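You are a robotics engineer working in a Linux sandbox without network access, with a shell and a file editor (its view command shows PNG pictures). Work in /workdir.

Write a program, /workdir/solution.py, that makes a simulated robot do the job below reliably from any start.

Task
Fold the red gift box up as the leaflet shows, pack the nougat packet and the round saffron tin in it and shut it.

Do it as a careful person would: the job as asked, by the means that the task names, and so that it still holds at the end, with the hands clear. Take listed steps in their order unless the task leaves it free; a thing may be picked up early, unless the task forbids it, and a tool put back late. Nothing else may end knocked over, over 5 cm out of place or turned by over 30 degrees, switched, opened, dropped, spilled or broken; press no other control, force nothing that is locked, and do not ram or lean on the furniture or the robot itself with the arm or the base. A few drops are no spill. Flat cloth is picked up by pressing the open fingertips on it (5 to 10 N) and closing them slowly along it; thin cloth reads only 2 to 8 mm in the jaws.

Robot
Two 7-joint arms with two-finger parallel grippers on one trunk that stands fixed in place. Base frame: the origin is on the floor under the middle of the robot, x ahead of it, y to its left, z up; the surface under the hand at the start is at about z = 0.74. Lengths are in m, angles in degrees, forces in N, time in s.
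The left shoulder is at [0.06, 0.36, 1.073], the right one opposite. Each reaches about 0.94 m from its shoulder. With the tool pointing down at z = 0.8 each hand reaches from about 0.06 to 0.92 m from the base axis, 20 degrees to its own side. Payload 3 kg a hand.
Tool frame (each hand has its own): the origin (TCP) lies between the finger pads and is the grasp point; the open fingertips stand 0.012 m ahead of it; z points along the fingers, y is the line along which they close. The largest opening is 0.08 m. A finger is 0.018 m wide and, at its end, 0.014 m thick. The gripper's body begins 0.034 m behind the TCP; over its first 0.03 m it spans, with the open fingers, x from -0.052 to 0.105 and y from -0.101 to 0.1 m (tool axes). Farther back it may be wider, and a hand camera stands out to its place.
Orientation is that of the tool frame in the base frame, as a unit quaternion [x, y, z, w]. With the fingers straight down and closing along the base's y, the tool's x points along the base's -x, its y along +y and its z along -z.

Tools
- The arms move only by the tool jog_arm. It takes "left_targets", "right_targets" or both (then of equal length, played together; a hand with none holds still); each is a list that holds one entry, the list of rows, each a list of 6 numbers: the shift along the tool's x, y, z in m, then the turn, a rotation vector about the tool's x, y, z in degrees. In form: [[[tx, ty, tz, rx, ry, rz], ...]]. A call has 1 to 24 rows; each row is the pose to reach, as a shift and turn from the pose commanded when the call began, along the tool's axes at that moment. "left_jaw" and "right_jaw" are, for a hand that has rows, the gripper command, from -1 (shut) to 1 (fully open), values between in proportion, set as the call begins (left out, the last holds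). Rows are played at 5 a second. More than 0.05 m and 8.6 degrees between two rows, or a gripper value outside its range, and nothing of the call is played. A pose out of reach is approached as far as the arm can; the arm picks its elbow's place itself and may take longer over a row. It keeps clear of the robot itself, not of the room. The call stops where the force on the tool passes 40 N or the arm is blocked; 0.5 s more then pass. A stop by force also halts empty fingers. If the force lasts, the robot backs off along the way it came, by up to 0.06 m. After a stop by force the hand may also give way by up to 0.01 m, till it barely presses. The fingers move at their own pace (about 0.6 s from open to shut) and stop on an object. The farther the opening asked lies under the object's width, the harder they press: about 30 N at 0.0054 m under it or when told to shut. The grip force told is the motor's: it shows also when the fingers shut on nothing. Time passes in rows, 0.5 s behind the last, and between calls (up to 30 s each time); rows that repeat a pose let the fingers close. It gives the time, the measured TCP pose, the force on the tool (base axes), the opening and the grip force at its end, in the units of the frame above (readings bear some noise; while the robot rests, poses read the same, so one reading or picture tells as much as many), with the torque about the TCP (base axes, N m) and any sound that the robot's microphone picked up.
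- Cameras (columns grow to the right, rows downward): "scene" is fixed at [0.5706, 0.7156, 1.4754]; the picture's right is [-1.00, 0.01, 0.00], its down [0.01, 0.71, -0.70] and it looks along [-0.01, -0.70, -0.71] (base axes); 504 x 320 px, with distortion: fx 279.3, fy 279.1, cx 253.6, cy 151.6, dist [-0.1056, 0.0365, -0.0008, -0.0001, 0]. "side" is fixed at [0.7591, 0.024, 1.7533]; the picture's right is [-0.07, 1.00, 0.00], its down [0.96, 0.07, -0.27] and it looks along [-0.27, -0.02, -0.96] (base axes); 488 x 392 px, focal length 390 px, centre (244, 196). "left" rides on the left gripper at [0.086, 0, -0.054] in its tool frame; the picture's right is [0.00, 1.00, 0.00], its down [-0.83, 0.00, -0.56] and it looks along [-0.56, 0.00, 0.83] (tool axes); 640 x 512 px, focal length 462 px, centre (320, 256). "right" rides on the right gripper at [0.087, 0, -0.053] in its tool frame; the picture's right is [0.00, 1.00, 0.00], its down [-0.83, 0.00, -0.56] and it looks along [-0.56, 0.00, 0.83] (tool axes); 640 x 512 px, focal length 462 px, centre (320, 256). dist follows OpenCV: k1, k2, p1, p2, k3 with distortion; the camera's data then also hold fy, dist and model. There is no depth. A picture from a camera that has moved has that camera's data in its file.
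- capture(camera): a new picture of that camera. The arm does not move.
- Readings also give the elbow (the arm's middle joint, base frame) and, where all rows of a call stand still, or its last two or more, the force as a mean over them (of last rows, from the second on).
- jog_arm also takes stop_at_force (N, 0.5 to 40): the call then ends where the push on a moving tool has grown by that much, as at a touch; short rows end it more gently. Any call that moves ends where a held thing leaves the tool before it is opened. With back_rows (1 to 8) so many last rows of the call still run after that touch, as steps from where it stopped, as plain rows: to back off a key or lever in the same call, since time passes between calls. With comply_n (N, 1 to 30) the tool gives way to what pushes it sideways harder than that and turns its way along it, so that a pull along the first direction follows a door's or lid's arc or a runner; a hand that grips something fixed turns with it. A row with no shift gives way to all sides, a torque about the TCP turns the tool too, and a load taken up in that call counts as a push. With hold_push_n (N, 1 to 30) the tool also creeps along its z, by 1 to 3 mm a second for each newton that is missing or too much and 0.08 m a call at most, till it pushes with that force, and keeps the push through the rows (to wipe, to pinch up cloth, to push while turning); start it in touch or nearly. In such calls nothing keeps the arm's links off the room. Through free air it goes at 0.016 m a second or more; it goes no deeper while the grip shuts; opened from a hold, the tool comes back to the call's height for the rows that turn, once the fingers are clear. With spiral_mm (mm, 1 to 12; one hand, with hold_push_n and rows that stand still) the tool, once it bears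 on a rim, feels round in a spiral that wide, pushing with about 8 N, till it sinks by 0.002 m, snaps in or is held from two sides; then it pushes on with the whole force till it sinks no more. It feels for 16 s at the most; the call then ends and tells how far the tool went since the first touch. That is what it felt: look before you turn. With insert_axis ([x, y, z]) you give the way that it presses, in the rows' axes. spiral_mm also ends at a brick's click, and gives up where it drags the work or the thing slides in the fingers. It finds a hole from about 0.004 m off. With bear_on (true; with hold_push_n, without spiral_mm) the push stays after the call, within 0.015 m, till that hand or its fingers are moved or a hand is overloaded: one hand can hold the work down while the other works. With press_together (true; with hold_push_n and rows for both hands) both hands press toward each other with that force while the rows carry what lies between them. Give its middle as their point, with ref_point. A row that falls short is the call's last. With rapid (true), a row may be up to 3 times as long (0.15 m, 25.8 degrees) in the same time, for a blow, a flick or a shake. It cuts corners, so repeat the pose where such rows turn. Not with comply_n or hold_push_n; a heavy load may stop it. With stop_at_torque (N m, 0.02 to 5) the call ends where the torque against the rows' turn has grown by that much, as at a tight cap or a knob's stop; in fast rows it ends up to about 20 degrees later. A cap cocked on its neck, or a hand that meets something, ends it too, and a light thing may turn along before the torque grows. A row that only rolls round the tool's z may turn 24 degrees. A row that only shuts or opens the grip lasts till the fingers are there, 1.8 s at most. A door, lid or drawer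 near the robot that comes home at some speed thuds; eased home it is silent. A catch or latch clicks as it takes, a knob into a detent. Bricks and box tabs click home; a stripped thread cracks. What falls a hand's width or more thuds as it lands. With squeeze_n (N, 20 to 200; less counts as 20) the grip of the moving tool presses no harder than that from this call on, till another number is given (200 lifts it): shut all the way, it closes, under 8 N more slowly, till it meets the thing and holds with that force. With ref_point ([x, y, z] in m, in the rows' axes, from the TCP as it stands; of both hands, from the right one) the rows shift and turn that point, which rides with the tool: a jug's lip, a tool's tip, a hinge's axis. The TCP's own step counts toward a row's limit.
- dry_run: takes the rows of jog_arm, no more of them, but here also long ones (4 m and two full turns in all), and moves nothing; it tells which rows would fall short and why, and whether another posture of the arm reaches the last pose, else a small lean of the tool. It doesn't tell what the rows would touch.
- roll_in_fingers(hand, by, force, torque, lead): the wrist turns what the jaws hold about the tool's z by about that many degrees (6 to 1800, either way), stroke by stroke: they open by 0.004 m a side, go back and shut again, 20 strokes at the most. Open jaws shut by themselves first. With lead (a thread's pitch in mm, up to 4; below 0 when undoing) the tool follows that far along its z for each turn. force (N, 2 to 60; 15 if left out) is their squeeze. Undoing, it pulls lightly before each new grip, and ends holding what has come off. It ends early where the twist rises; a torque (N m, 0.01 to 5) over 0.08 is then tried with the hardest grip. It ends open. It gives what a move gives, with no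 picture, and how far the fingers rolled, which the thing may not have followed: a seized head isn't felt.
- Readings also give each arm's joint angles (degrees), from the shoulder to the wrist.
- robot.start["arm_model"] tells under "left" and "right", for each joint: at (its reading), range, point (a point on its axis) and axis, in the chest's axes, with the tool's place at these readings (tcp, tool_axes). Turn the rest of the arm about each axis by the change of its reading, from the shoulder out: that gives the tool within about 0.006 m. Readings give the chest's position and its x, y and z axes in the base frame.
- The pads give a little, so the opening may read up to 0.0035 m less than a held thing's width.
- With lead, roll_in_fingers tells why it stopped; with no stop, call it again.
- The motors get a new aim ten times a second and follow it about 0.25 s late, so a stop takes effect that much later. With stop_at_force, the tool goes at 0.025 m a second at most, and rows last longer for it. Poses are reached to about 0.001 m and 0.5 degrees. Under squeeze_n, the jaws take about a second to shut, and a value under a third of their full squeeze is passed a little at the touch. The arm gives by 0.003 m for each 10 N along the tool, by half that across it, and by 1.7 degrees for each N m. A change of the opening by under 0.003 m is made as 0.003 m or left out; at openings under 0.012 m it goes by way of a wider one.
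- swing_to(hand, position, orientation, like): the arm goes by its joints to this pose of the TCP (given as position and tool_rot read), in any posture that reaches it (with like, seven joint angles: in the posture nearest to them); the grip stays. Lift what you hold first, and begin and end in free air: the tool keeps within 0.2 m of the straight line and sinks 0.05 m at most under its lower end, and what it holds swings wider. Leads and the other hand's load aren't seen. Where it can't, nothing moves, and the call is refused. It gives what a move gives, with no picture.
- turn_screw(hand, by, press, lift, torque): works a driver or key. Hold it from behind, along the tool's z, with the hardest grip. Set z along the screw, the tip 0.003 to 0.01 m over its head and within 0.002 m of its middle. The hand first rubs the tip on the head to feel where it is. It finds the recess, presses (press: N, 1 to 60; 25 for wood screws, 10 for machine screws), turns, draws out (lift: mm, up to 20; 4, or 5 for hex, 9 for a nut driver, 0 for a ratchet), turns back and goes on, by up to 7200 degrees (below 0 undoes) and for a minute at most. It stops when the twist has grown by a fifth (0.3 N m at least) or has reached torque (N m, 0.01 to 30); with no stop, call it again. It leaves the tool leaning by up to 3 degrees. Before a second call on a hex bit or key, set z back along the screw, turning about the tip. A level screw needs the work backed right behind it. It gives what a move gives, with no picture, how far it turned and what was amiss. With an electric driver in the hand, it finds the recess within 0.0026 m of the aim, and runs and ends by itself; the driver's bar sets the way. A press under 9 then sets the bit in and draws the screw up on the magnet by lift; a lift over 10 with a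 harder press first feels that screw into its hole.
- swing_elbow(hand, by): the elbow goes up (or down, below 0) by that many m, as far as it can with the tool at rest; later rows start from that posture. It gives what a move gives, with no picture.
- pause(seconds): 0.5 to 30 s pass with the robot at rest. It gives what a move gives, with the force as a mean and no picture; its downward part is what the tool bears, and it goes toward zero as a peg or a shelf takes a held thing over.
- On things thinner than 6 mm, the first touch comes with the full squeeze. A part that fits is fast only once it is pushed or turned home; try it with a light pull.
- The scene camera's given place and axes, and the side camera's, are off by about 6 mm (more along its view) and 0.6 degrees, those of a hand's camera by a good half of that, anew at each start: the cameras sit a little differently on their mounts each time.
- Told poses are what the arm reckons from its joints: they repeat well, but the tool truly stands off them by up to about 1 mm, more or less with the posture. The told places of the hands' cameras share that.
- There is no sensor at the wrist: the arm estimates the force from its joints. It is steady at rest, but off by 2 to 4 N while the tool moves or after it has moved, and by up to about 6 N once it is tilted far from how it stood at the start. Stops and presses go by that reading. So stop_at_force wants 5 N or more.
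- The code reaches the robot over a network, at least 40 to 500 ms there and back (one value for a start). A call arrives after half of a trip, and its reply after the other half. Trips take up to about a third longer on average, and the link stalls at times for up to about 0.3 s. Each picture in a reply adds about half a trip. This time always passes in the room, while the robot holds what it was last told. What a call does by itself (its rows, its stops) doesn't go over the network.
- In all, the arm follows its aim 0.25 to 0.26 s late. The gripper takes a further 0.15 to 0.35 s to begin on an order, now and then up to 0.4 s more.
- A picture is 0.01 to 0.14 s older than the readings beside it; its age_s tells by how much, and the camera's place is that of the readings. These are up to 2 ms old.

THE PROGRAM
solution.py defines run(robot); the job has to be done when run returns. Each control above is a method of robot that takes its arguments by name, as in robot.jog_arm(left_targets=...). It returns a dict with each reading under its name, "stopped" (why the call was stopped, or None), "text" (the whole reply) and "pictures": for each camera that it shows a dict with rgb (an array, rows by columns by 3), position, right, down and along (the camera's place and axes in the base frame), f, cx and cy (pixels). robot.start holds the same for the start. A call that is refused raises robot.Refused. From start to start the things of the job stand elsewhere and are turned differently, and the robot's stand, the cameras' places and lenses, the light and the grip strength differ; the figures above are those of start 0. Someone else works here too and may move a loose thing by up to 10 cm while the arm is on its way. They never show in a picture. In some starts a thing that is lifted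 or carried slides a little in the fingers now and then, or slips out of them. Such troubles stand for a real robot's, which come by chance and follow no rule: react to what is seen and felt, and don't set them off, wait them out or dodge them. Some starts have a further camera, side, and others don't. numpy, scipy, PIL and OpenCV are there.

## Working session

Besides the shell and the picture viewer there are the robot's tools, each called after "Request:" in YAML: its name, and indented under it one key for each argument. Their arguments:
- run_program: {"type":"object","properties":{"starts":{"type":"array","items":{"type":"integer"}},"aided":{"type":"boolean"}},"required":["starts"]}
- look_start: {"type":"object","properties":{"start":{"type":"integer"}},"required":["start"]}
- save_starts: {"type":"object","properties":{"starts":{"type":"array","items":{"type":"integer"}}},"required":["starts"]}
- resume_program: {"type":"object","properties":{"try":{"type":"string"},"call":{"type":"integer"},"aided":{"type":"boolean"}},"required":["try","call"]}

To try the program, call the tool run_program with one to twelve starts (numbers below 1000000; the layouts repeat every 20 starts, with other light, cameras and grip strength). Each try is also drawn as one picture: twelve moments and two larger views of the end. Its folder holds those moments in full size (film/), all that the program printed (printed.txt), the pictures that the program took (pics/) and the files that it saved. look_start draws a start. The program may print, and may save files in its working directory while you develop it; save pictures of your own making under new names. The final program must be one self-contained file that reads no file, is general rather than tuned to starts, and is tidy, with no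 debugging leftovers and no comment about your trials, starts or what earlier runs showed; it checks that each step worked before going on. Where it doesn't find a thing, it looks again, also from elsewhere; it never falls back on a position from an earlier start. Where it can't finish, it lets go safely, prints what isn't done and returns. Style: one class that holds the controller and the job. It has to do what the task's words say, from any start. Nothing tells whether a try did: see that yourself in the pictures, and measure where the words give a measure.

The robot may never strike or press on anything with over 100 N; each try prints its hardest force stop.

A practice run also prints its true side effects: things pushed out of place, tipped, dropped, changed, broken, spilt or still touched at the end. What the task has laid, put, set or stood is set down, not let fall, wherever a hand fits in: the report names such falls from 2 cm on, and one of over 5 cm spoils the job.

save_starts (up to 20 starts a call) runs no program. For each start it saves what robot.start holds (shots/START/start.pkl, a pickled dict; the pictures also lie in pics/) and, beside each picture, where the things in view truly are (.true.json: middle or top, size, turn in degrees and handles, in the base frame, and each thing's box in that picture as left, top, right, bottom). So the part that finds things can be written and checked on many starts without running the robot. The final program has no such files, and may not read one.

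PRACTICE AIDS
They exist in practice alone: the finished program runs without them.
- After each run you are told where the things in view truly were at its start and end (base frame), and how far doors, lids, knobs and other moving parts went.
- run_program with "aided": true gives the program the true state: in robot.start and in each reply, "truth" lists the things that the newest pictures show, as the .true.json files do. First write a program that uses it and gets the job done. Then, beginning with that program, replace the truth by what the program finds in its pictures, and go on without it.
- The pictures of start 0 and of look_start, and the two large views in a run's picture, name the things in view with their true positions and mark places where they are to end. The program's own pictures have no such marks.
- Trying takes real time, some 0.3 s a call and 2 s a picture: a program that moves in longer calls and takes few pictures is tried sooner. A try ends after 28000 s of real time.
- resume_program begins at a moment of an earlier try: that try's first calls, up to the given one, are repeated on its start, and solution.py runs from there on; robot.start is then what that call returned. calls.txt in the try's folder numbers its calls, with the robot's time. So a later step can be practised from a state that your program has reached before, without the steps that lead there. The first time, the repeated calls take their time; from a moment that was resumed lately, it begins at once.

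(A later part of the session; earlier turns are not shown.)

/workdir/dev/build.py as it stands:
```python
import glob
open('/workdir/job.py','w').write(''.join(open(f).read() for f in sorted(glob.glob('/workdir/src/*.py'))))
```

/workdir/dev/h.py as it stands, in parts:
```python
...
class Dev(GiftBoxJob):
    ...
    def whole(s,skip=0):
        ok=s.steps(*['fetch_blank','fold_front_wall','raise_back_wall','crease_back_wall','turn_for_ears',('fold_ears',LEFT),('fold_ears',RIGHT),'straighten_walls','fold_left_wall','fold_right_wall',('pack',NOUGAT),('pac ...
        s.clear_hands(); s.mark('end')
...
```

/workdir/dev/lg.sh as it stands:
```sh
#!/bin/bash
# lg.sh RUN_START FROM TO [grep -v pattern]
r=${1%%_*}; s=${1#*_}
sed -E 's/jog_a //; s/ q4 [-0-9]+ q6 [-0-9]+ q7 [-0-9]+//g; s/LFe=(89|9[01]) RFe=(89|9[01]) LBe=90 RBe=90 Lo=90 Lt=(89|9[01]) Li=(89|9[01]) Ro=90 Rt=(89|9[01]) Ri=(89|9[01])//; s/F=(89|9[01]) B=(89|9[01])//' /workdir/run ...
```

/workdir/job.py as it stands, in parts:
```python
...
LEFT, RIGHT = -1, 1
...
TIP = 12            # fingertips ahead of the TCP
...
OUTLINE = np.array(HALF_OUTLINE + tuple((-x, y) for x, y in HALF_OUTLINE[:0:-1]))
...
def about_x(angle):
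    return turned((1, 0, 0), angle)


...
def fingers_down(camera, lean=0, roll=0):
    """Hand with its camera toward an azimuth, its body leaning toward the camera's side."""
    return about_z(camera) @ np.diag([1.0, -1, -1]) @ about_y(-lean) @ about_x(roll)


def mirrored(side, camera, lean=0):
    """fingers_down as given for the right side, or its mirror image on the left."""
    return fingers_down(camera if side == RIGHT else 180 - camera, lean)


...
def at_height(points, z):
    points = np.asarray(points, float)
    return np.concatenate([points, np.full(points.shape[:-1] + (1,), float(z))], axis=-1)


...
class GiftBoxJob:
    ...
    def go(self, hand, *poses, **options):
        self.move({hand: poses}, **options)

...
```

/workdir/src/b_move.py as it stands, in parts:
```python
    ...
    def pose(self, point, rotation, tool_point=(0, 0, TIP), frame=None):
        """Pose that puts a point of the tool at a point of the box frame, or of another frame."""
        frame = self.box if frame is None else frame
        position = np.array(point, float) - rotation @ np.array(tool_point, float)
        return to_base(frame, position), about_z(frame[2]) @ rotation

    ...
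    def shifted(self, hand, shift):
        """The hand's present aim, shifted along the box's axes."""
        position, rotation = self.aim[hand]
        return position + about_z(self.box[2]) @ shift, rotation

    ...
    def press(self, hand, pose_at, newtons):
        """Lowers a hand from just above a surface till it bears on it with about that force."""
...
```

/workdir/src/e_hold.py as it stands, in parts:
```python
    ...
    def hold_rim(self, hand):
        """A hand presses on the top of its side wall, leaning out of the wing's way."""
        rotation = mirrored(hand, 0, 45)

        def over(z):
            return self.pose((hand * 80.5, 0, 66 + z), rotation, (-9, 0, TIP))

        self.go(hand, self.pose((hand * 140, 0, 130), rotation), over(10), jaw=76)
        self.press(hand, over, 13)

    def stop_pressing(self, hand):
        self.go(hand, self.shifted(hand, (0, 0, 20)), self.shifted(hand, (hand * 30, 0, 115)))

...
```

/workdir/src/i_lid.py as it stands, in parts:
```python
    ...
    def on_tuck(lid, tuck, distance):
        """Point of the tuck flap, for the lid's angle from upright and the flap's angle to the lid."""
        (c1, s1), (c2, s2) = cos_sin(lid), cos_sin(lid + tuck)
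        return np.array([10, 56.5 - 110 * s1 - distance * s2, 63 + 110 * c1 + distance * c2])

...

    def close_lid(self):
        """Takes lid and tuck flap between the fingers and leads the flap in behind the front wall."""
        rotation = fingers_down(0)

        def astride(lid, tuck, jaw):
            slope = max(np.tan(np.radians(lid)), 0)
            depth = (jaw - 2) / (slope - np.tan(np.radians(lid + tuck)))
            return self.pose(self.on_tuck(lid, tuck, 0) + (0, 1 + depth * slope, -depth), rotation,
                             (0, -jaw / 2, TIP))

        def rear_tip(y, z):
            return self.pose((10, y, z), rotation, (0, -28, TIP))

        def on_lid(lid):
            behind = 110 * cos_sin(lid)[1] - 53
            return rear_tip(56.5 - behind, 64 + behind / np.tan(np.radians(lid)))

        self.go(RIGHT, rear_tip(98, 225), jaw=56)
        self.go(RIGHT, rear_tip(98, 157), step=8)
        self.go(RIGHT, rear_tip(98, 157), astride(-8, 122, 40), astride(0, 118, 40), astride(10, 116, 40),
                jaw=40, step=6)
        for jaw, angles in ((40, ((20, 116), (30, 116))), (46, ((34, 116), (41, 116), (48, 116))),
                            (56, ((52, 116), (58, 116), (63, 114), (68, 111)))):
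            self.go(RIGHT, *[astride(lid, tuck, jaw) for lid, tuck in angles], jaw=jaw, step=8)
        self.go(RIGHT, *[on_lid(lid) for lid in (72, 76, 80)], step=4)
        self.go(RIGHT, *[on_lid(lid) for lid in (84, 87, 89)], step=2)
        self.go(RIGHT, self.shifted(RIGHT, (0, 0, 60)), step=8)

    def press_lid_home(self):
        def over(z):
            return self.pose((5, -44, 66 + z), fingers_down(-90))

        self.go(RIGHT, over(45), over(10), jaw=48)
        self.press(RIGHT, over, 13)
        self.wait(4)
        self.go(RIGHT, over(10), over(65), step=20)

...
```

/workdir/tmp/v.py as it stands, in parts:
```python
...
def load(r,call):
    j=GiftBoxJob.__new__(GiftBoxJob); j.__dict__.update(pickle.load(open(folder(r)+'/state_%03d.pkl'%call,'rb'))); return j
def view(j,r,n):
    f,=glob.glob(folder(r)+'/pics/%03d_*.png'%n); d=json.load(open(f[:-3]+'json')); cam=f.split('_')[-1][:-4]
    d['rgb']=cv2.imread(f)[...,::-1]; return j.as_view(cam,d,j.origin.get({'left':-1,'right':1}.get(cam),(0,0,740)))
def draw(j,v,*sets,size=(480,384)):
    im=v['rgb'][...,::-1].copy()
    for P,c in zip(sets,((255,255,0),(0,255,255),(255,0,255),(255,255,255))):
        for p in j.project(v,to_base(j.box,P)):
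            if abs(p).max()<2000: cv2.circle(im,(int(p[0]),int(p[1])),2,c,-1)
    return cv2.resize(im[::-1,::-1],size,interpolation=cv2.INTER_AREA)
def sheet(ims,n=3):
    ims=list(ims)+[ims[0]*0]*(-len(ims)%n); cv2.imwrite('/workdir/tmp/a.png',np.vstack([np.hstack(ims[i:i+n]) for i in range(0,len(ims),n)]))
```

```bash
cd /workdir; W=230 dev/lg.sh 92_16 432 510
```

```text
#432 pause refit:417
#433 refit:417 right fit 51 [487.2 214. -91.3] [+1 -0 +0] F=9
#434 pinch_front:620 r p[44 -64 50] F[1 0 2] w40
#435 pinch_front:622 r p[45 -57 50] F[0 -2 1] w16
#436 pinch_front:623 r p[45 -57 50] F[0 -2 1] w8
#437 pinch_front:624 r p[45 -57 50] F[0 -1 1] w2 [+2 -1 +0] tuck=4 nou[-27 7 12] rou[25 -4 11]
#438 pinch_front:625 r p[45 -57 50] F[1 -2 5] w2
#439 fold_wing:1010 l p[-239 -20 157] F[-2 1 1] w48
#440 swing set_elbow:270 l p[-240 -20 157] F[0 1 2] w48
#441 fold_wing:1012 l p[-129 108 120] F[-1 1 2] w48
#442 fold_wing:1013 l p[-70 54 121] F[-1 -2 1] w48 [+2 -1 +0] lid=-3 tuck=4 Lw=125 nou[-27 7 12] rou[25 -4 11]
#443 fold_wing:1016 l p[-69 41 121] F[-2 -1 -1] w32 [+2 -1 +0] tuck=4 Lw=125 nou[-27 7 12] rou[25 -4 11]
#444 fold_wing:1016 l p[-69 46 121] F[-1 -1 -2] w21 [+2 -1 +0] tuck=4 Lw=137 nou[-27 7 12] rou[25 -4 11]
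#445 fold_wing:1016 l p[-69 52 121] F[-1 -2 -1] w11 [+2 -1 +0] tuck=4 Lw=157 nou[-27 7 12] rou[25 -4 11]
#446 pause fold_wing:1017 [+2 -1 +0] tuck=4 Lw=158 nou[-27 7 12] rou[25 -4 11]
#447 fold_wing:1018 l p[-115 46 131] F[-1 -1 -1] w40 [+2 -1 +0] tuck=4 Lw=90 nou[-27 7 12] rou[25 -4 11]
#448 fold_wing:1019 l p[-179 20 177] F[-2 -1 1] w40 [+2 -1 +0] tuck=4 Lw=90 nou[-27 7 12] rou[25 -4 11]
#449 wing_folded:1022 l p[-152 -40 252] F[1 0 1] w40 [+1 -1 +0] tuck=4 Lw=90 nou[-27 7 12] rou[25 -4 11]
#450 pause bare:428
#451 bare:428 left shows card 0.00 mat 1.00 edge 0.00
#452 hold_rim:606 l p[-95 0 78] F[-2 0 1] w76
#453 press:276 l p[-96 1 68] F[-5 -1 13] w76
#454 release_front:630 r p[170 -70 131] F[1 0 -1] w28
#455 fold_wing:1010 r p[240 -20 157] F[-1 -1 -1] w48 [+2 -1 +0] tuck=3 Lw=90 nou[-27 7 12] rou[25 -4 11]
#456 swing set_elbow:270 r p[240 -20 158] F[-1 -1 0] w48
#457 fold_wing:1012 r p[129 108 120] F[-1 0 -1] w48 [+2 -1 +0] tuck=3 Lw=90 nou[-27 7 12] rou[25 -3 11]
#458 fold_wing:1013 r p[70 54 121] F[1 -1 -1] w48 [+2 -1 +0] lid=-4 tuck=3 Lw=90 Rw=132 nou[-26 7 12] rou[25 -4 11]
#459 fold_wing:1016 r p[70 41 121] F[-1 -1 -1] w32 [+2 -1 +0] tuck=3 Lw=90 Rw=128 nou[-26 7 12] rou[25 -4 11]
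#460 fold_wing:1016 r p[69 46 120] F[-1 -2 0] w21 [+2 -1 +0] tuck=3 Lw=90 Rw=141 nou[-26 7 12] rou[25 -4 11]
#461 fold_wing:1016 r p[69 51 120] F[-1 -3 0] w10 [+2 -1 +0] tuck=3 Lw=90 Rw=161 nou[-26 7 12] rou[25 -4 11]
#462 pause fold_wing:1017 [+2 -1 +0] tuck=3 Lw=90 Rw=161 nou[-26 7 12] rou[26 -4 11]
#463 fold_wing:1018 r p[115 47 130] F[-2 2 0] w40 [+2 -1 +0] tuck=3 Lw=90 Rw=92 nou[-26 7 12] rou[26 -4 11]
#464 fold_wing:1019 r p[179 20 178] F[-1 1 -1] w40 [+2 -2 +0] tuck=3 Lw=90 Rw=92 nou[-26 7 12] rou[26 -4 11]
#465 wing_folded:1022 r p[151 -39 252] F[0 0 1] w40 [+2 -1 +0] tuck=3 Lw=90 Rw=92 nou[-26 7 12] rou[26 -4 11]
#466 pause bare:428 [+3 -1 +0] tuck=3 Lw=90 Rw=92 nou[-26 7 12] rou[26 -4 11]
#467 bare:428 right shows card 0.00 mat 1.00 edge 0.00
#468 fold_tuck:1052 r p[9 57 208] F[0 -1 2] w60 [+4 -1 +0] tuck=3 Lw=90 Rw=92 nou[-24 7 12] rou[27 -4 11]
#469 fold_tuck:1054 r p[9 57 208] F[0 -1 2] w20 [+5 -1 +0] tuck=3 Lw=90 Rw=92 nou[-24 7 12] rou[28 -4 11]
#470 fold_tuck:1055 r p[10 57 208] F[0 -1 2] w2 [+5 -1 +0] Lw=90 Rw=92 nou[-23 7 12] rou[28 -4 11]
#471 fold_tuck:1058 r p[9 59 201] F[2 -1 4] w2 [+5 +34 +0] lid=5 tuck=33 Lw=90 Rw=92 nou[-24 43 12] rou[28 33 11]
#472 fold_tuck:1059 r p[9 60 204] F[-2 0 0] w80 [+5 +34 +0] tuck=5 Lw=90 Rw=92 nou[-23 43 12] rou[28 33 11]
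#473 fold_tuck:1060 r p[9 95 172] F[-1 0 3] w80 >> stopped in row 10 (right hand): the force on the tool passed its limit at 44 N (the readings are from after the stop); the commanded pose is now the measured one [+6 +5 +0 tilt1] 
#474 rise:292 r p[9 94 173] F[2 -2 2] w80 [+6 +5 +0 tilt1] lid=-31 tuck=57 Lw=90 Rw=92 nou[-27 -8 13]tilt1 rou[28 23 11]tilt1
#475 tuck_folded:1067 r p[10 68 246] F[1 1 1] w62 [+6 +5 +0] lid=-14 tuck=31 Lw=90 Rw=92 nou[-27 -8 12] rou[28 23 11]
#476 pause tuck_folded:1069
#477 tuck_folded:1069 right shows card 0.00 mat 0.00 edge 1.00
#478 fold_tuck:1052 r p[10 55 208] F[1 0 1] w60 [+7 +4 +0] lid=-14 tuck=31 Lw=90 Rw=92 nou[-26 -8 12] rou[29 22 11]
#479 fold_tuck:1054 r p[10 55 209] F[1 0 1] w20 [+7 +4 +0] lid=-8 tuck=31 Lw=90 Rw=92 nou[-26 -8 12] rou[29 22 11]
#480 fold_tuck:1055 r p[10 56 210] F[1 1 4] w2 [+7 -9 +0] lid=-7 tuck=6 Lw=90 Rw=92 nou[-27 -22 12] rou[30 8 11]
#481 fold_tuck:1058 r p[10 57 199] F[2 -2 3] w2 [+7 -4 +0] lid=-15 tuck=52 Lw=90 Rw=92 nou[-27 -16 12] rou[30 13 11]
#482 fold_tuck:1059 r p[10 58 205] F[2 -1 0] w80 [+7 -4 +0] lid=-14 tuck=29 Lw=90 Rw=92 nou[-27 -16 12] rou[30 13 11]
#483 fold_tuck:1060 r p[10 88 130] F[1 -2 1] w80 [+8 -0 +2 tilt7] lid=-25 tuck=118 Lw=90 Rw=92 nou[-25 -12 20]tilt7 rou[31 19 15]tilt7
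#484 pause fold_tuck:1062
#485 fold_tuck:1063 r p[11 60 220] F[0 0 0] w80 [+9 -0 +2] lid=-15 tuck=69 Lw=90 Rw=92 nou[-25 -14 12] rou[31 18 11]
#486 tuck_folded:1067 r p[11 69 247] F[-1 0 1] w56
#487 pause tuck_folded:1069
#488 tuck_folded:1069 right shows card 1.00 mat 0.00 edge 0.00
#489 close_lid:1089 r p[11 69 237] F[1 0 1] w56
#490 close_lid:1090 r p[10 69 169] F[-1 -1 1] w56 [+9 -0 +2] lid=-16 tuck=69 Lw=90 Rw=92 nou[-25 -14 12] rou[31 18 11]
#491 close_lid:1091 r p[11 23 164] F[3 3 10] w43 [+8 -1 +1] lid=5 tuck=58 Lw=90 Rw=92 nou[-26 -14 12] rou[30 17 11]
#492 close_lid:1095 r p[10 -2 141] F[0 -1 3] w39 >> stopped in row 4 (right hand): the held thing left the tool; the commanded pose is now the measured one [+7 +38 +0] lid=50 tuck=-3 Lw=90 Rw=92 nou[-24 49 12] rou[28 66 11]
#493 close_lid:1095 r p[10 -12 118] F[1 1 2] w47 [+7 +43 +0] lid=63 tuck=-10 Lw=90 Rw=92 nou[-24 54 12] rou[28 72 11]
#494 close_lid:1095 r p[10 -19 94] F[1 1 2] w57 [+7 +43 +0] lid=77 tuck=-15 Lw=90 Rw=92 nou[-24 54 12] rou[28 71 11]
#495 close_lid:1096 r p[10 -27 86] F[0 2 4] w57 [+7 +37 -1] lid=82 tuck=-21 Lw=90 Rw=92 nou[-24 48 12] rou[28 65 11]
#496 close_lid:1097 r p[10 -28 77] F[0 -1 4] w56 [+7 +36 -1] lid=88 tuck=-28 Lw=90 Rw=92 nou[-24 48 12] rou[28 65 11]
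#497 close_lid:1098 r p[9 -29 137] F[1 0 -1] w56 [+7 +36 -1] lid=55 tuck=-4 Lw=90 Rw=92 nou[-24 48 12] rou[28 65 11]
#498 press_lid_home:1104 r p[4 -45 89] F[-1 0 2] w48 [+65 +7 -52] lid=86 tuck=-35 Lw=90 Rw=92 nou[55 40 12] rou[102 9 11]
#499 press:276 r p[3 -45 84] F[0 -3 18] w48 [+65 +8 -52] lid=89 tuck=-35 Lw=90 Rw=92 nou[55 40 12] rou[102 9 11]
#500 pause press_lid_home:1106
#501 press_lid_home:1107 r p[5 -44 143] F[1 0 -2] w47 [+60 +0 -54] lid=59 tuck=-6 Lw=90 Rw=92 nou[51 33 12] rou[97 0 11]
#502 is_shut:1111 r p[152 -77 122] F[-1 -1 1] w47 [+86 +9 -36] lid=56 tuck=-4 Lw=90 Rw=92 nou[67 37 12] rou[120 19 11]
#503 pause is_shut:1112
#504 is_shut:1112 right shows card 0.00 mat 0.37 edge 0.63 shows card 0.00 mat 1.00 edge 0.00
#505 clear_hands:1139 l p[-96 0 64] F[-2 2 0] w76
#506 rise:292 l p[-96 1 250] F[-1 0 1] w76
#507 clear_hands:1139 r p[152 -77 122] F[-1 -2 1] w47
#508 rise:292 r p[153 -77 250] F[-1 0 0] w47
```

```bash
cd /workdir; W=230 dev/lg.sh 92_1 332 385
```

```text
#332 fold_side_wall:888 r p[85 -3 118] F[-1 2 1] w24 [-0 +0 -0] tuck=3
#333 swing swing:257 r p[171 -40 152] F[-1 2 1] w24
#334 slide:638 l p[42 -78 50] F[-1 -1 0] w2 r p[255 -106 151] F[1 2 0] w24 [+99 -33 -12] tuck=3
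#335 slide_by_front:645 l p[-45 -57 50] F[-1 -2 6] w2 [+1 -2 +0] tuck=3
#336 release_front:630 l p[-169 -69 130] F[3 -1 1] w28
#337 find_gift:914 r p[400 -19 331] F[0 2 1] w68 [+1 -2 +0] tuck=3 nou[193 64 15]tilt12 rou[316 186 18]
#338 pause find_gift:915
#339 find_gift:915 right spot 0.23 [551.8 17.5 210. ] [2.2 -0.5]
#340 take_gift:935 r p[198 53 121] F[-1 2 0] w68
#341 pause sight_gift:922
#342 sight_gift:922 right spot 0.33 [555.6 21.3 210. ] [-1.6 -4.3] spot 0.25 [551.6 19.4 213. ] [2.4 -2.4]
#343 take_gift:937 r p[196 52 56] F[-1 2 0] w68
#344 take_gift:938 r p[196 53 30] F[0 2 2] w68
#345 pause take_gift:939
#346 take_gift:939 right spot 0.09 [551.8 14.7 213. ] [2.2 2.3]
#347 rise:292 r p[196 52 140] F[-1 2 0] w68
#348 packed:969 r p[0 -25 142] F[0 2 0] w68 [-81 -34 +7] tuck=3 nou[193 64 15]tilt12 rou[316 186 18]
#349 pause packed:970
#350 packed:970 right spot 0.03 [420.9 248.7 96. ] [133.1 -231.7]
#351 refit_foot:964 r p[150 -110 143] F[-1 2 0] w68
#352 pause refit:417
#353 refit:417 right fit 0 [490. 210. -90.] [-81 -34 +7] F
#354 find_gift:914 r p[400 -20 330] F[0 1 0] w68
#355 pause find_gift:915
#356 find_gift:915 right spot 0.24 [551.1 16.8 210. ] [2.9 0.2]
#357 take_gift:935 r p[199 52 120] F[0 2 1] w68 [-81 -34 +6] tuck=3 nou[193 64 15]tilt12 rou[316 186 18]
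#358 pause sight_gift:922
#359 sight_gift:922 right spot 0.31 [554.9 21.3 210. ] [-0.9 -4.3] spot 0.24 [551.6 20.1 210. ] [2.4 -3.1]
#360 take_gift:937 r p[195 52 55] F[0 0 2] w68
#361 take_gift:938 r p[195 52 30] F[-1 2 3] w68
#362 pause take_gift:939
#363 take_gift:939 right spot 0.09 [551.8 16.1 213. ] [2.2 0.9]
#364 rise:292 r p[196 52 140] F[0 1 0] w68
#365 packed:969 r p[0 -24 142] F[1 2 1] w68
#366 pause packed:970
#367 packed:970 right spot 0.03 [420.2 248.7 96. ] [133.8 -231.7]
#368 refit_foot:964 r p[149 -110 142] F[0 2 1] w68
#369 pause refit:417
#370 refit:417 right fit 0 [490. 210. -90.] [-81 -34 +6] F
#371 find_gift:914 r p[400 -20 330] F[0 1 1] w68
#372 pause find_gift:915
#373 find_gift:915 right spot 0.24 [551.1 16.8 210. ] [2.9 0.2]
#374 take_gift:935 r p[198 52 120] F[0 2 1] w68
#375 pause sight_gift:922
#376 sight_gift:922 right spot 0.31 [554.9 21.3 210. ] [-0.9 -4.3] spot 0.24 [551.6 20.1 210. ] [2.4 -3.1]
#377 take_gift:937 r p[195 52 55] F[1 1 2] w68
#378 take_gift:938 r p[195 52 30] F[-1 2 2] w68
#379 pause take_gift:939
#380 take_gift:939 right spot 0.09 [551.1 16.1 213. ] [2.9 0.9]
#381 rise:292 r p[196 52 140] F[-1 2 0] w68
#382 packed:969 r p[0 -23 142] F[-1 1 1] w68
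#383 pause packed:970
#384 packed:970 right spot 0.03 [420.2 252.9 96. ] [133.8 -235.9]
#385 refit_foot:964 r p[150 -109 142] F[-2 3 0] w68
```

```bash
cd /workdir; ls runs/092_start1 | grep -v state_; ls runs/092_start1/pics | tail -60 | tr '\n' ' '; ls runs/092_start1/film; cat tmp/v.py; cat runs/092_start1/printed.txt | tail -20
```

```text
calls.txt
film
film.png
log.txt
pics
printed.txt
solution.py
383_right.json 383_right.png 387_right.json 387_right.png 391_right.json 391_right.png 395_right.json 395_right.png 398_right.json 398_right.png 401_right.json 401_right.png 404_right.json 404_right.png 409_right.json 409_right.png 413_right.json 413_right.png 416_right.json 416_right.png 419_right.json 419_right.png 422_right.json 422_right.png 426_right.json 426_right.png 430_right.json 430_right.png 434_right.json 434_right.png 437_right.json 437_right.png 440_right.json 440_right.png 444_right.json 444_right.png 448_right.json 448_right.png 451_right.json 451_right.png 454_right.json 454_right.png 458_right.json 458_right.png 462_right.json 462_right.png 466_right.json 466_right.png 469_right.json 469_right.png 472_right.json 472_right.png 475_right.json 475_right.png 479_right.json 479_right.png 484_right.json 484_right.png 487_right.json 487_right.png 00_0s.png
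01_37s.png
02_60s.png
03_92s.png
04_134s.png
05_175s.png
06_249s.png
07_314s.png
08_442s.png
09_609s.png
10_676s.png
11_761s.png
import sys; sys.path.insert(0,'/workdir')
import pickle,glob,json,numpy as np,cv2,job
from job import *
np.set_printoptions(precision=2,suppress=True,linewidth=200)
def folder(r): a,b=r.split('_'); return '/workdir/runs/%03d_start%s'%(int(a),b)
def load(r,call):
    j=GiftBoxJob.__new__(GiftBoxJob); j.__dict__.update(pickle.load(open(folder(r)+'/state_%03d.pkl'%call,'rb'))); return j
def view(j,r,n):
    f,=glob.glob(folder(r)+'/pics/%03d_*.png'%n); d=json.load(open(f[:-3]+'json')); cam=f.split('_')[-1][:-4]
    d['rgb']=cv2.imread(f)[...,::-1]; return j.as_view(cam,d,j.origin.get({'left':-1,'right':1}.get(cam),(0,0,740)))
def draw(j,v,*sets,size=(480,384)):
    im=v['rgb'][...,::-1].copy()
    for P,c in zip(sets,((255,255,0),(0,255,255),(255,0,255),(255,255,255))):
        for p in j.project(v,to_base(j.box,P)):
            if abs(p).max()<2000: cv2.circle(im,(int(p[0]),int(p[1])),2,c,-1)
    return cv2.resize(im[::-1,::-1],size,interpolation=cv2.INTER_AREA)
def sheet(ims,n=3):
    ims=list(ims)+[ims[0]*0]*(-len(ims)%n); cv2.imwrite('/workdir/tmp/a.png',np.vstack([np.hstack(ims[i:i+n]) for i in range(0,len(ims),n)]))
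Looking again: the nougat packet is no longer where it was
Looking again: the nougat packet is no longer where it was
Looking again: the nougat packet is no longer where it was
Looking again: the nougat packet is no longer where it was
Looking again: the nougat packet is no longer where it was
Looking again: the nougat packet is no longer where it was
TROUBLE pack the nougat packet does not get into the box
== 442 t761 end [-81 -33 +7] F=90 B=90 tuck=3 LFe=90 RFe=90 LBe=90 RBe=90 Lo=90 Lt=90 Li=90 Ro=90 Rt=90 Ri=90 nou[193  64  15]tilt12 rou[316 186  18] 
```

```bash
cd /workdir; cat > tmp/t.py <<'E'
from v import *
import glob
ims=[]
for f in ['film/00_0s.png','film/06_249s.png','film/08_442s.png','film/09_609s.png','film/10_676s.png']+sorted(x[len('/workdir/runs/092_start1/'):] for x in glob.glob('/workdir/runs/092_start1/pics/3[345]*png'))[:4]:
    im=cv2.imread('/workdir/runs/092_start1/'+f); print(f,im.shape)
    ims.append(cv2.resize(im,(480,360),interpolation=cv2.INTER_AREA))
sheet(ims)
E
cd tmp; python t.py; grep -n -E "nou|rou\[" ../runs/092_start1/log.txt | head -3; sed -n '330,352p' ../runs/092_start1/calls.txt | cut -c1-150
```

```text
film/00_0s.png (400, 640, 3)
film/06_249s.png (400, 640, 3)
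film/08_442s.png (400, 640, 3)
film/09_609s.png (400, 640, 3)
film/10_676s.png (400, 640, 3)
pics/337_left.png (512, 640, 3)
pics/338_right.png (512, 640, 3)
516:      [+1 -2 +0] F=90 B=89 tuck=3 LFe=90 RFe=90 LBe=90 RBe=90 Lo=90 Lt=90 Li=90 Ro=90 Rt=90 Ri=90 nou[193  64  15]tilt12 rou[316 186  18] 
532:      [-81 -34 +7] F=90 B=89 tuck=3 LFe=90 RFe=90 LBe=90 RBe=90 Lo=90 Lt=90 Li=90 Ro=90 Rt=90 Ri=90 nou[193  64  15]tilt12 rou[316 186  18] 
545:      [-81 -34 +6] F=90 B=89 tuck=3 LFe=90 RFe=90 LBe=90 RBe=90 Lo=90 Lt=90 Li=90 Ro=90 Rt=90 Ri=90 nou[193  64  15]tilt12 rou[316 186  18] 
330 585.0 s jog_arm
331 587.2 s jog_arm
332 589.9 s jog_arm
333 592.2 s swing_to
334 596.1 s jog_arm
335 596.9 s jog_arm
336 600.4 s jog_arm
337 603.4 s jog_arm
338 604.8 s pause
339 604.9 s capture
340 608.7 s jog_arm
341 610.1 s pause
342 610.2 s capture
343 612.7 s jog_arm
344 615.1 s jog_arm
345 616.5 s pause
346 616.7 s capture
347 618.9 s jog_arm
348 621.0 s jog_arm
349 622.4 s pause
350 622.5 s capture
351 625.0 s jog_arm
352 626.3 s pause
```

View /workdir/tmp/a.png

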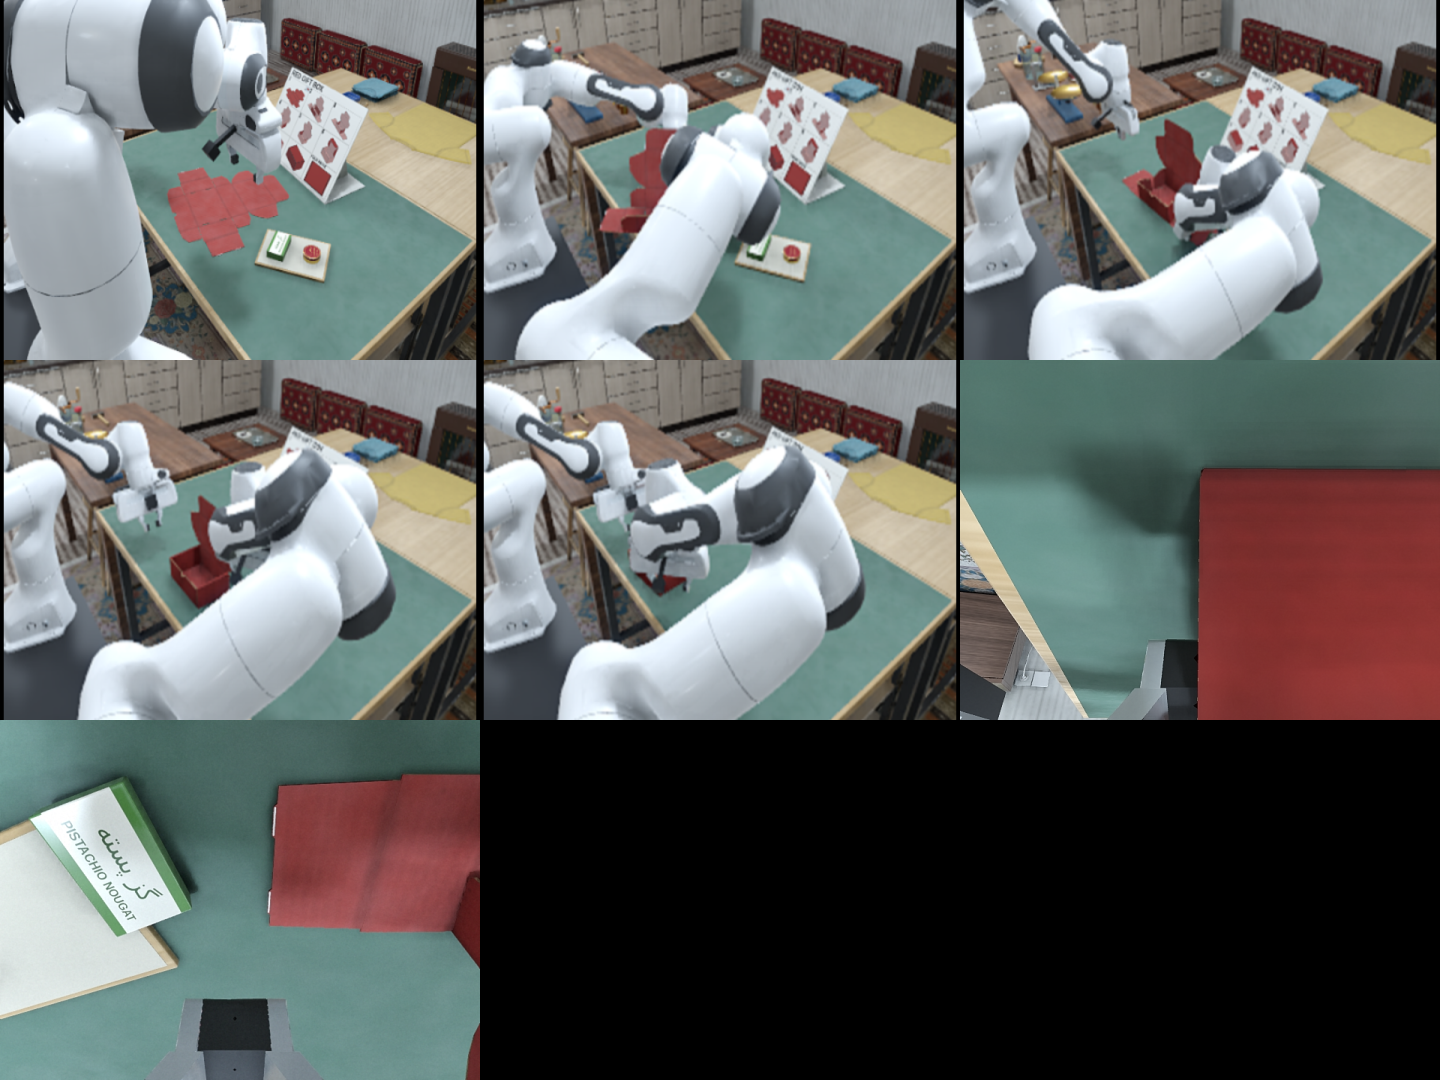

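```bash
cd /workdir; ls runs/092_start1/pics/*.png | xargs -n1 basename | tr '\n' ' '; echo; grep -E "^#.* captu" runs/092_start1/log.txt | awk '{printf "%s:%s:%s ",$1,$3,$4}'
```

```text
000_left.png 000_right.png 000_scene.png 000_side.png 002_left.png 003_right.png 004_scene.png 008_left.png 009_right.png 012_left.png 013_right.png 017_left.png 018_right.png 022_left.png 023_right.png 026_left.png 027_right.png 051_left.png 052_right.png 053_scene.png 058_left.png 059_right.png 063_left.png 064_right.png 068_left.png 069_right.png 073_left.png 074_right.png 077_left.png 078_right.png 088_left.png 089_right.png 090_scene.png 093_left.png 094_right.png 098_left.png 099_right.png 103_left.png 104_right.png 132_right.png 147_left.png 148_right.png 171_left.png 187_left.png 204_left.png 205_right.png 213_left.png 214_right.png 223_left.png 224_right.png 234_left.png 235_right.png 243_left.png 244_right.png 253_left.png 254_right.png 264_left.png 265_right.png 276_left.png 277_right.png 285_left.png 286_right.png 308_left.png 337_left.png 338_right.png 361_right.png 383_right.png 387_right.png 391_right.png 395_right.png 398_right.png 401_right.png 404_right.png 409_right.png 413_right.png 416_right.png 419_right.png 422_right.png 426_right.png 430_right.png 434_right.png 437_right.png 440_right.png 444_right.png 448_right.png 451_right.png 454_right.png 458_right.png 462_right.png 466_right.png 469_right.png 472_right.png 475_right.png 479_right.png 484_right.png 487_right.png 
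#2:locate_blank:468:left #3:locate_blank:468:right #4:locate_blank:468:scene #7:survey_blank:552:left #8:survey_blank:552:right #11:survey_blank:552:left #12:survey_blank:552:right #15:survey_blank:552:left #16:survey_blank:552:right #19:drag_blank:528:left #20:drag_blank:528:right #23:drag_blank:528:left #24:drag_blank:528:right #42:locate_blank:468:left #43:locate_blank:468:right #44:locate_blank:468:scene #48:survey_blank:552:left #49:survey_blank:552:right #52:survey_blank:552:left #53:survey_blank:552:right #56:survey_blank:552:left #57:survey_blank:552:right #60:drag_blank:528:left #61:drag_blank:528:right #64:drag_blank:528:left #65:drag_blank:528:right #73:locate_blank:468:left #74:locate_blank:468:right #75:locate_blank:468:scene #78:survey_blank:552:left #79:survey_blank:552:right #82:survey_blank:552:left #83:survey_blank:552:right #86:survey_blank:552:left #87:survey_blank:552:right #111:bare:428:right #123:refit:417:left #124:refit:417:right #144:bare:428:left #157:bare:428:left #172:refit:417:left #173:refit:417:right #180:refit:417:left #181:refit:417:right #189:refit:417:left #190:refit:417:right #199:refit:417:left #200:refit:417:right #207:refit:417:left #208:refit:417:right #216:refit:417:left #217:refit:417:right #226:refit:417:left #227:refit:417:right #237:refit:417:left #238:refit:417:right #246:refit:417:left #247:refit:417:right #268:bare:428:left #295:refit:417:left #296:refit:417:right #318:bare:428:right #339:find_gift:915:right #342:sight_gift:922:right #346:take_gift:939:right #350:packed:970:right #353:refit:417:right #356:find_gift:915:right #359:sight_gift:922:right #363:take_gift:939:right #367:packed:970:right #370:refit:417:right #373:find_gift:915:right #376:sight_gift:922:right #380:take_gift:939:right #384:packed:970:right #387:refit:417:right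 #390:find_gift:915:right #393:sight_gift:922:right #397:take_gift:939:right #401:packed:970:right #404:refit:417:right #407:find_gift:915:right #410:sight_gift:922:right #414:take_gift:939:right #418:packed:970:right #421:refit:417:right #424:find_gift:915:right #427:sight_gift:922:right #431:take_gift:939:right #435:packed:970:right #438:refit:417:right 
```

```bash
cd /workdir; cat > tmp/t.py <<'E'
from v import *
import glob
ims=[]
for n in (4,53,90,104,148,205,235,254,265,277,286,338):
    f,=glob.glob('/workdir/runs/092_start1/pics/%03d_*png'%n)
    im=cv2.resize(cv2.imread(f),(360,288),interpolation=cv2.INTER_AREA); cv2.putText(im,str(n),(5,20),0,0.7,(0,255,255),2); ims.append(im)
for n in (383,387,391,395):
    f,=glob.glob('/workdir/runs/092_start1/pics/%03d_*png'%n)
    im=cv2.resize(cv2.imread(f),(360,288),interpolation=cv2.INTER_AREA); cv2.putText(im,str(n),(5,20),0,0.7,(0,255,255),2); ims.append(im)
sheet(ims,4)
E
cd tmp; python t.py
```

```text
(no output)
```

View /workdir/tmp/a.png

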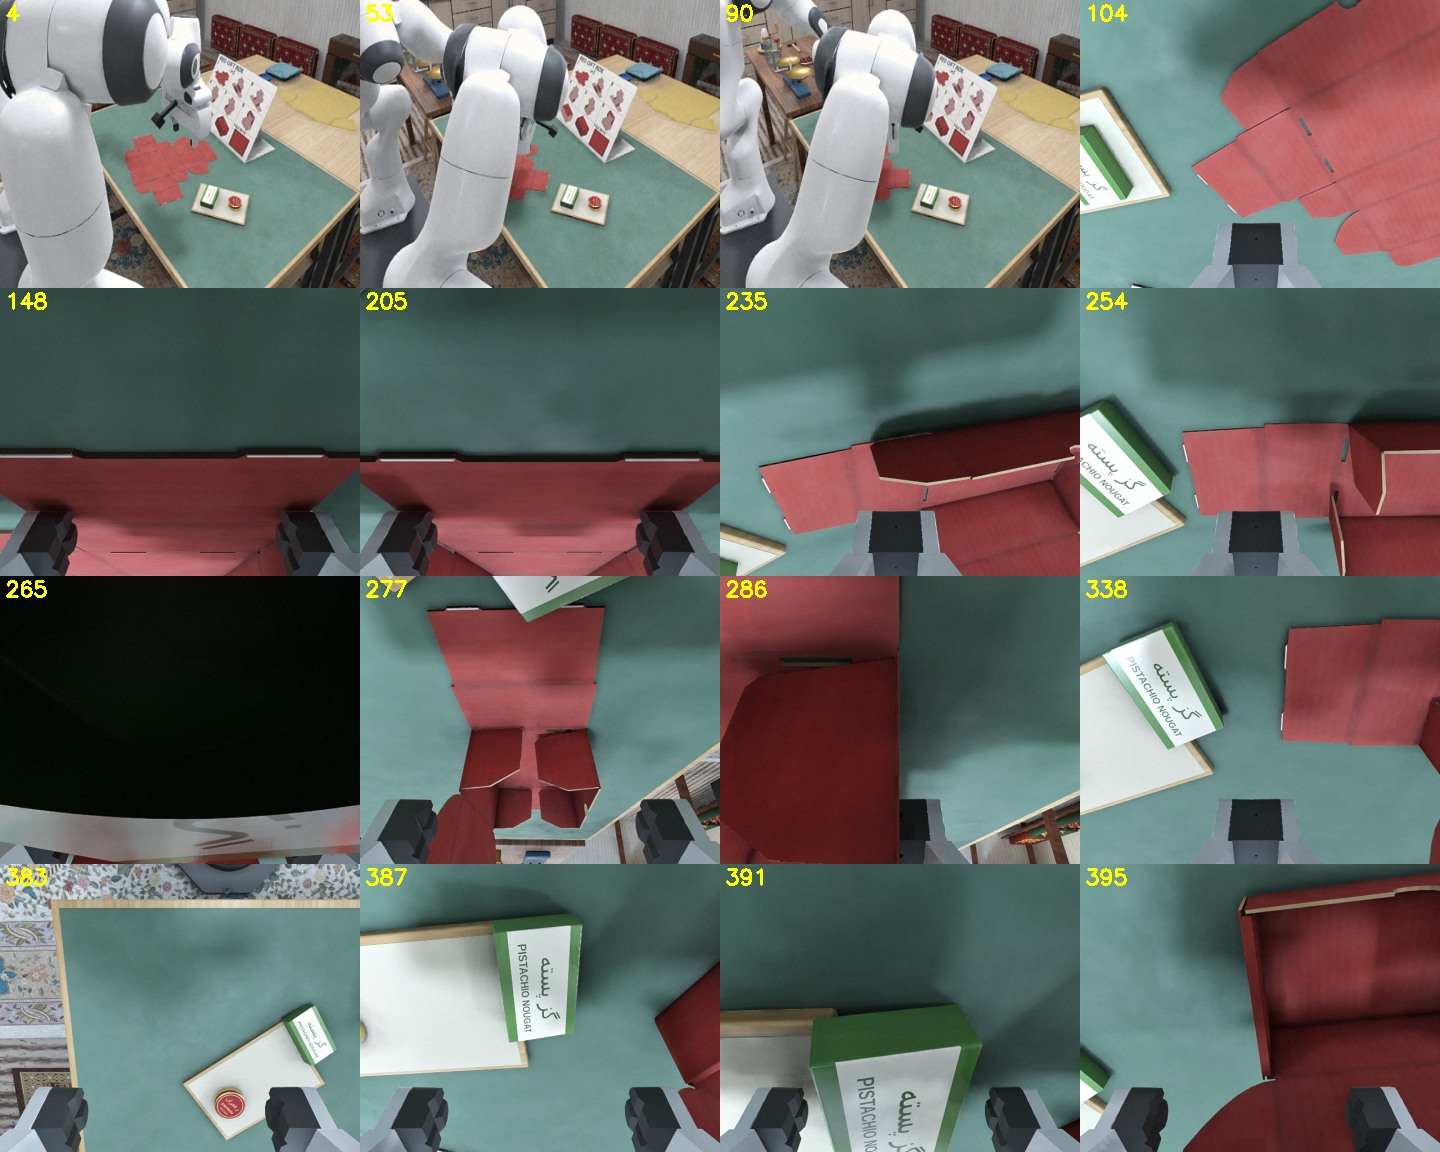

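```bash
cd /workdir; cat > tmp/t.py <<'E'
from v import *
j=load('92_1',336)
foot=np.array([(x,y,z) for x in np.arange(-87,88,6) for y in(-57,57) for z in (0,63)]+[(x,y,z) for x in (-87,87) for y in np.arange(-57,58,6) for z in (0,63)],float)
wing=at_height(OUTLINE[16:27],0); wing=np.c_[wing[:,0],np.full(len(wing),56),wing[:,1]-118+63]
ims=[draw(j,view(j,'92_1',n),foot,wing) for n in (387,391,395)]
ims.append(cv2.resize(cv2.imread('/workdir/runs/092_start1/film/09_609s.png'),(480,384)))
sheet(ims,2)
E
cd tmp; python t.py; cd ..; W=200 dev/lg.sh 92_1 196 222
```

```text
#196 swing set_elbow:270 r p[203 2 121] F[1 2 0] w76
#197 fold_front_ear:792 r p[139 -105 103] F[0 1 0] w0
#198 pause refit:417
#199 refit:417 left
#200 refit:417 right fit 39 [552.8 276.9 -85.2] [+2 +3 +0] F=7
#201 fold_front_ear:794 r p[139 -87 23] F[0 2 0] w0 [+2 +3 +0] F=73 B=76 tuck=3 LFe=97 LBe=89
#202 fold_front_ear:795 r p[58 -37 34] F[-1 3 1] w0 [-2 +10 +1] F=70 B=76 tuck=3 LFe=96 RFe=172 LBe=89
#203 pause fold_front_ear:796
#204 fold_front_ear:797 r p[119 -36 110] F[-1 2 1] w0 [-2 +10 +1] F=70 B=76 tuck=3 LFe=96 RFe=100 LBe=89
#205 ear_stands:820 r p[150 -69 122] F[0 1 2] w0
#206 pause refit:417
#207 refit:417 left
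#208 refit:417 right fit 9 [559.2 282.7 -83.8] [+3 +3 -0] F=7 shows card 0.91 mat 0.00 edge 1.00
#209 swing set_elbow:270 r p[150 -69 122] F[0 0 1] w0
#210 fold_back_ear:811 r p[137 50 45] F[0 3 10] w50 [-2 +10 +1] F=70 B=78 tuck=3 LFe=96 RFe=100 LBe=89 RBe=6
#211 fold_back_ear:813 r p[23 34 37] F[0 2 1] w50 [-2 +10 +1] F=72 B=79 tuck=3 LFe=96 RFe=100 LBe=89 RBe=141
#212 pause fold_back_ear:814 [-2 +10 +1] F=72 B=79 tuck=3 LFe=96 RFe=100 LBe=89 RBe=140
#213 fold_back_ear:815 r p[83 8 111] F[-1 2 -1] w50 [-2 +9 +1] F=72 B=79 tuck=3 LFe=96 RFe=100 LBe=89 RBe=82
#214 ear_stands:820 r p[150 -70 121] F[-1 1 2] w0
#215 pause refit:417
#216 refit:417 left
#217 refit:417 right fit 8 [559.7 282.6 -83.7] [+3 +2 -0] F=7 shows card 0.75 mat 0.12 edge 1.00
#218 stop_pressing:610 l p[-201 3 122] F[3 -2 1] w76 [-0 +8 +1] F=72 B=79 tuck=3 LFe=96 RFe=100 LBe=89 RBe=82
#219 swing set_elbow:270 r p[151 -69 121] F[-1 1 1] w0
#220 hold_panel:596 r p[173 0 23] F[0 2 2] w76
#221 press:276 r p[174 1 16] F[2 1 12] w76
#222 press:276 r p[174 1 16] F[4 -2 22] w76
```

View /workdir/tmp/a.png

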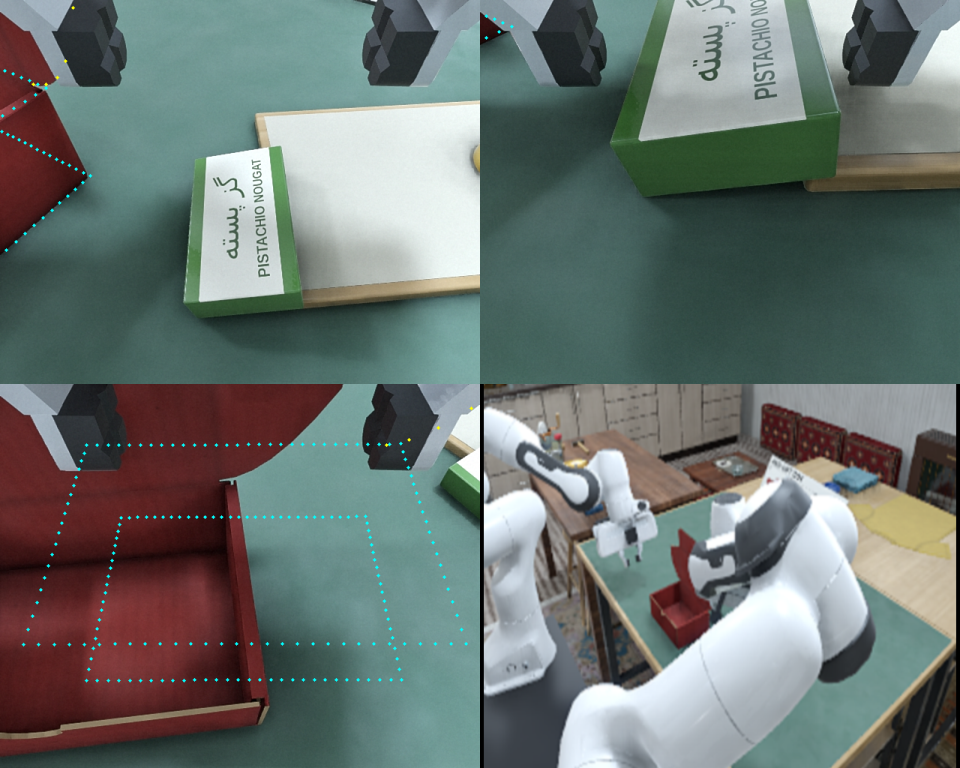

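```bash
cd /workdir; cp -r src src_092; python - <<'E'
import re
def sub(f,a,b):
    s=open('src/'+f).read(); assert s.count(a)==1,(f,a,s.count(a)); open('src/'+f,'w').write(s.replace(a,b))
sub('e_hold.py','''        """A hand presses on the top of its side wall, leaning out of the wing's way."""
        rotation = mirrored(hand, 0, 45)

        def over(z):
            return self.pose((hand * 80.5, 0, 66 + z), rotation, (-9, 0, TIP))

        self.go(hand, self.pose((hand * 140, 0, 130), rotation), over(10), jaw=76)
        self.press(hand, over, 13)
''','''        """A hand presses on the top of its side wall, leaning out of the wing's way."""
        rotation = mirrored(hand, 0, 55)

        def over(z):
            return self.pose((hand * 82.5, -27, 63.5 + z), rotation, (9, 0, TIP))

        self.go(hand, self.pose((hand * 140, -27, 130), rotation), over(10), jaw=30)
        self.press(hand, over, 18)
''')
s=open('src/i_lid.py').read()
a=s.index('    def close_lid(self):'); b=s.index('    def press_lid_home')
s=s[:a]+'''    def close_lid(self):
        """Wedges lid and tuck flap between the fingers and leads the flap in behind the front wall."""
        def rear_tip(point, jaw, roll=0):
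            return self.pose(point, about_x(roll) @ fingers_down(0), (0, -jaw / 2, TIP))

        def astride(lid):
            roll = max(lid - 31, 0)
            behind, before = np.tan(np.radians([lid - roll, 62 - lid + roll]))
            depth = 28 / (behind + before)
            off = about_x(roll) @ (0, 1 + depth * behind, -depth)
            return rear_tip(self.on_tuck(lid, 0, 0) + off, 30, roll)

        def on_lid(lid, jaw, roll=0):
            return rear_tip(self.on_tuck(lid, 0, -27) + (0, 0, 1), jaw, roll)

        self.go(RIGHT, rear_tip((10, 95, 225), 46), jaw=46)
        self.go(RIGHT, rear_tip((10, 95, 162), 46), step=8)
        self.go(RIGHT, *[rear_tip((10, 79, 162), 30)] * 3, jaw=30, squeeze_n=20)
        self.go(RIGHT, *[astride(lid) for lid in (0, 10, 20)], step=6)
        self.stop_pressing(LEFT)
        self.go(RIGHT, *[astride(lid) for lid in (31, 40, 49, 58, 66)], step=8)
        self.go(RIGHT, on_lid(68, 30, 24), on_lid(71, 30, 14), step=4, turn=5)
        self.go(RIGHT, *[on_lid(73, 46, 6)] * 2, on_lid(76, 46), jaw=46)
        self.go(RIGHT, *[on_lid(lid, 46) for lid in (80, 84, 87, 89)], step=2)
        self.go(RIGHT, self.shifted(RIGHT, (0, 0, 60)), step=8)

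'''+s[b:]
open('src/i_lid.py','w').write(s)
E
python dev/build.py; cat > solution.py <<'E'
import sys; sys.path.insert(0,"/workdir")
from dev.h import *
def run(robot):
    d=Dev(robot,resume=(92,16,433)); d.fine=('close_lid','fold_tuck'); d.whole(skip=12)
E
grep -E "^#47[0-3] " runs/092_start16/log.txt | cut -c1-140
```

```text
#470 jog_a fold_tuck:1055 | r p[ 10  57 208] F[ 0 -1  2] w2 q4 74 q6 66 q7 -29
#471 jog_a fold_tuck:1058 | r p[  9  59 201] F[ 2 -1  4] w2 q4 94 q6 42 q7 5
#472 jog_a fold_tuck:1059 | r p[  9  60 204] F[-2  0  0] w80 q4 73 q6 66 q7 -30
#473 jog_a fold_tuck:1060 | r p[  9  95 172] F[-1  0  3] w80 q4 70 q6 61 q7 -30
```

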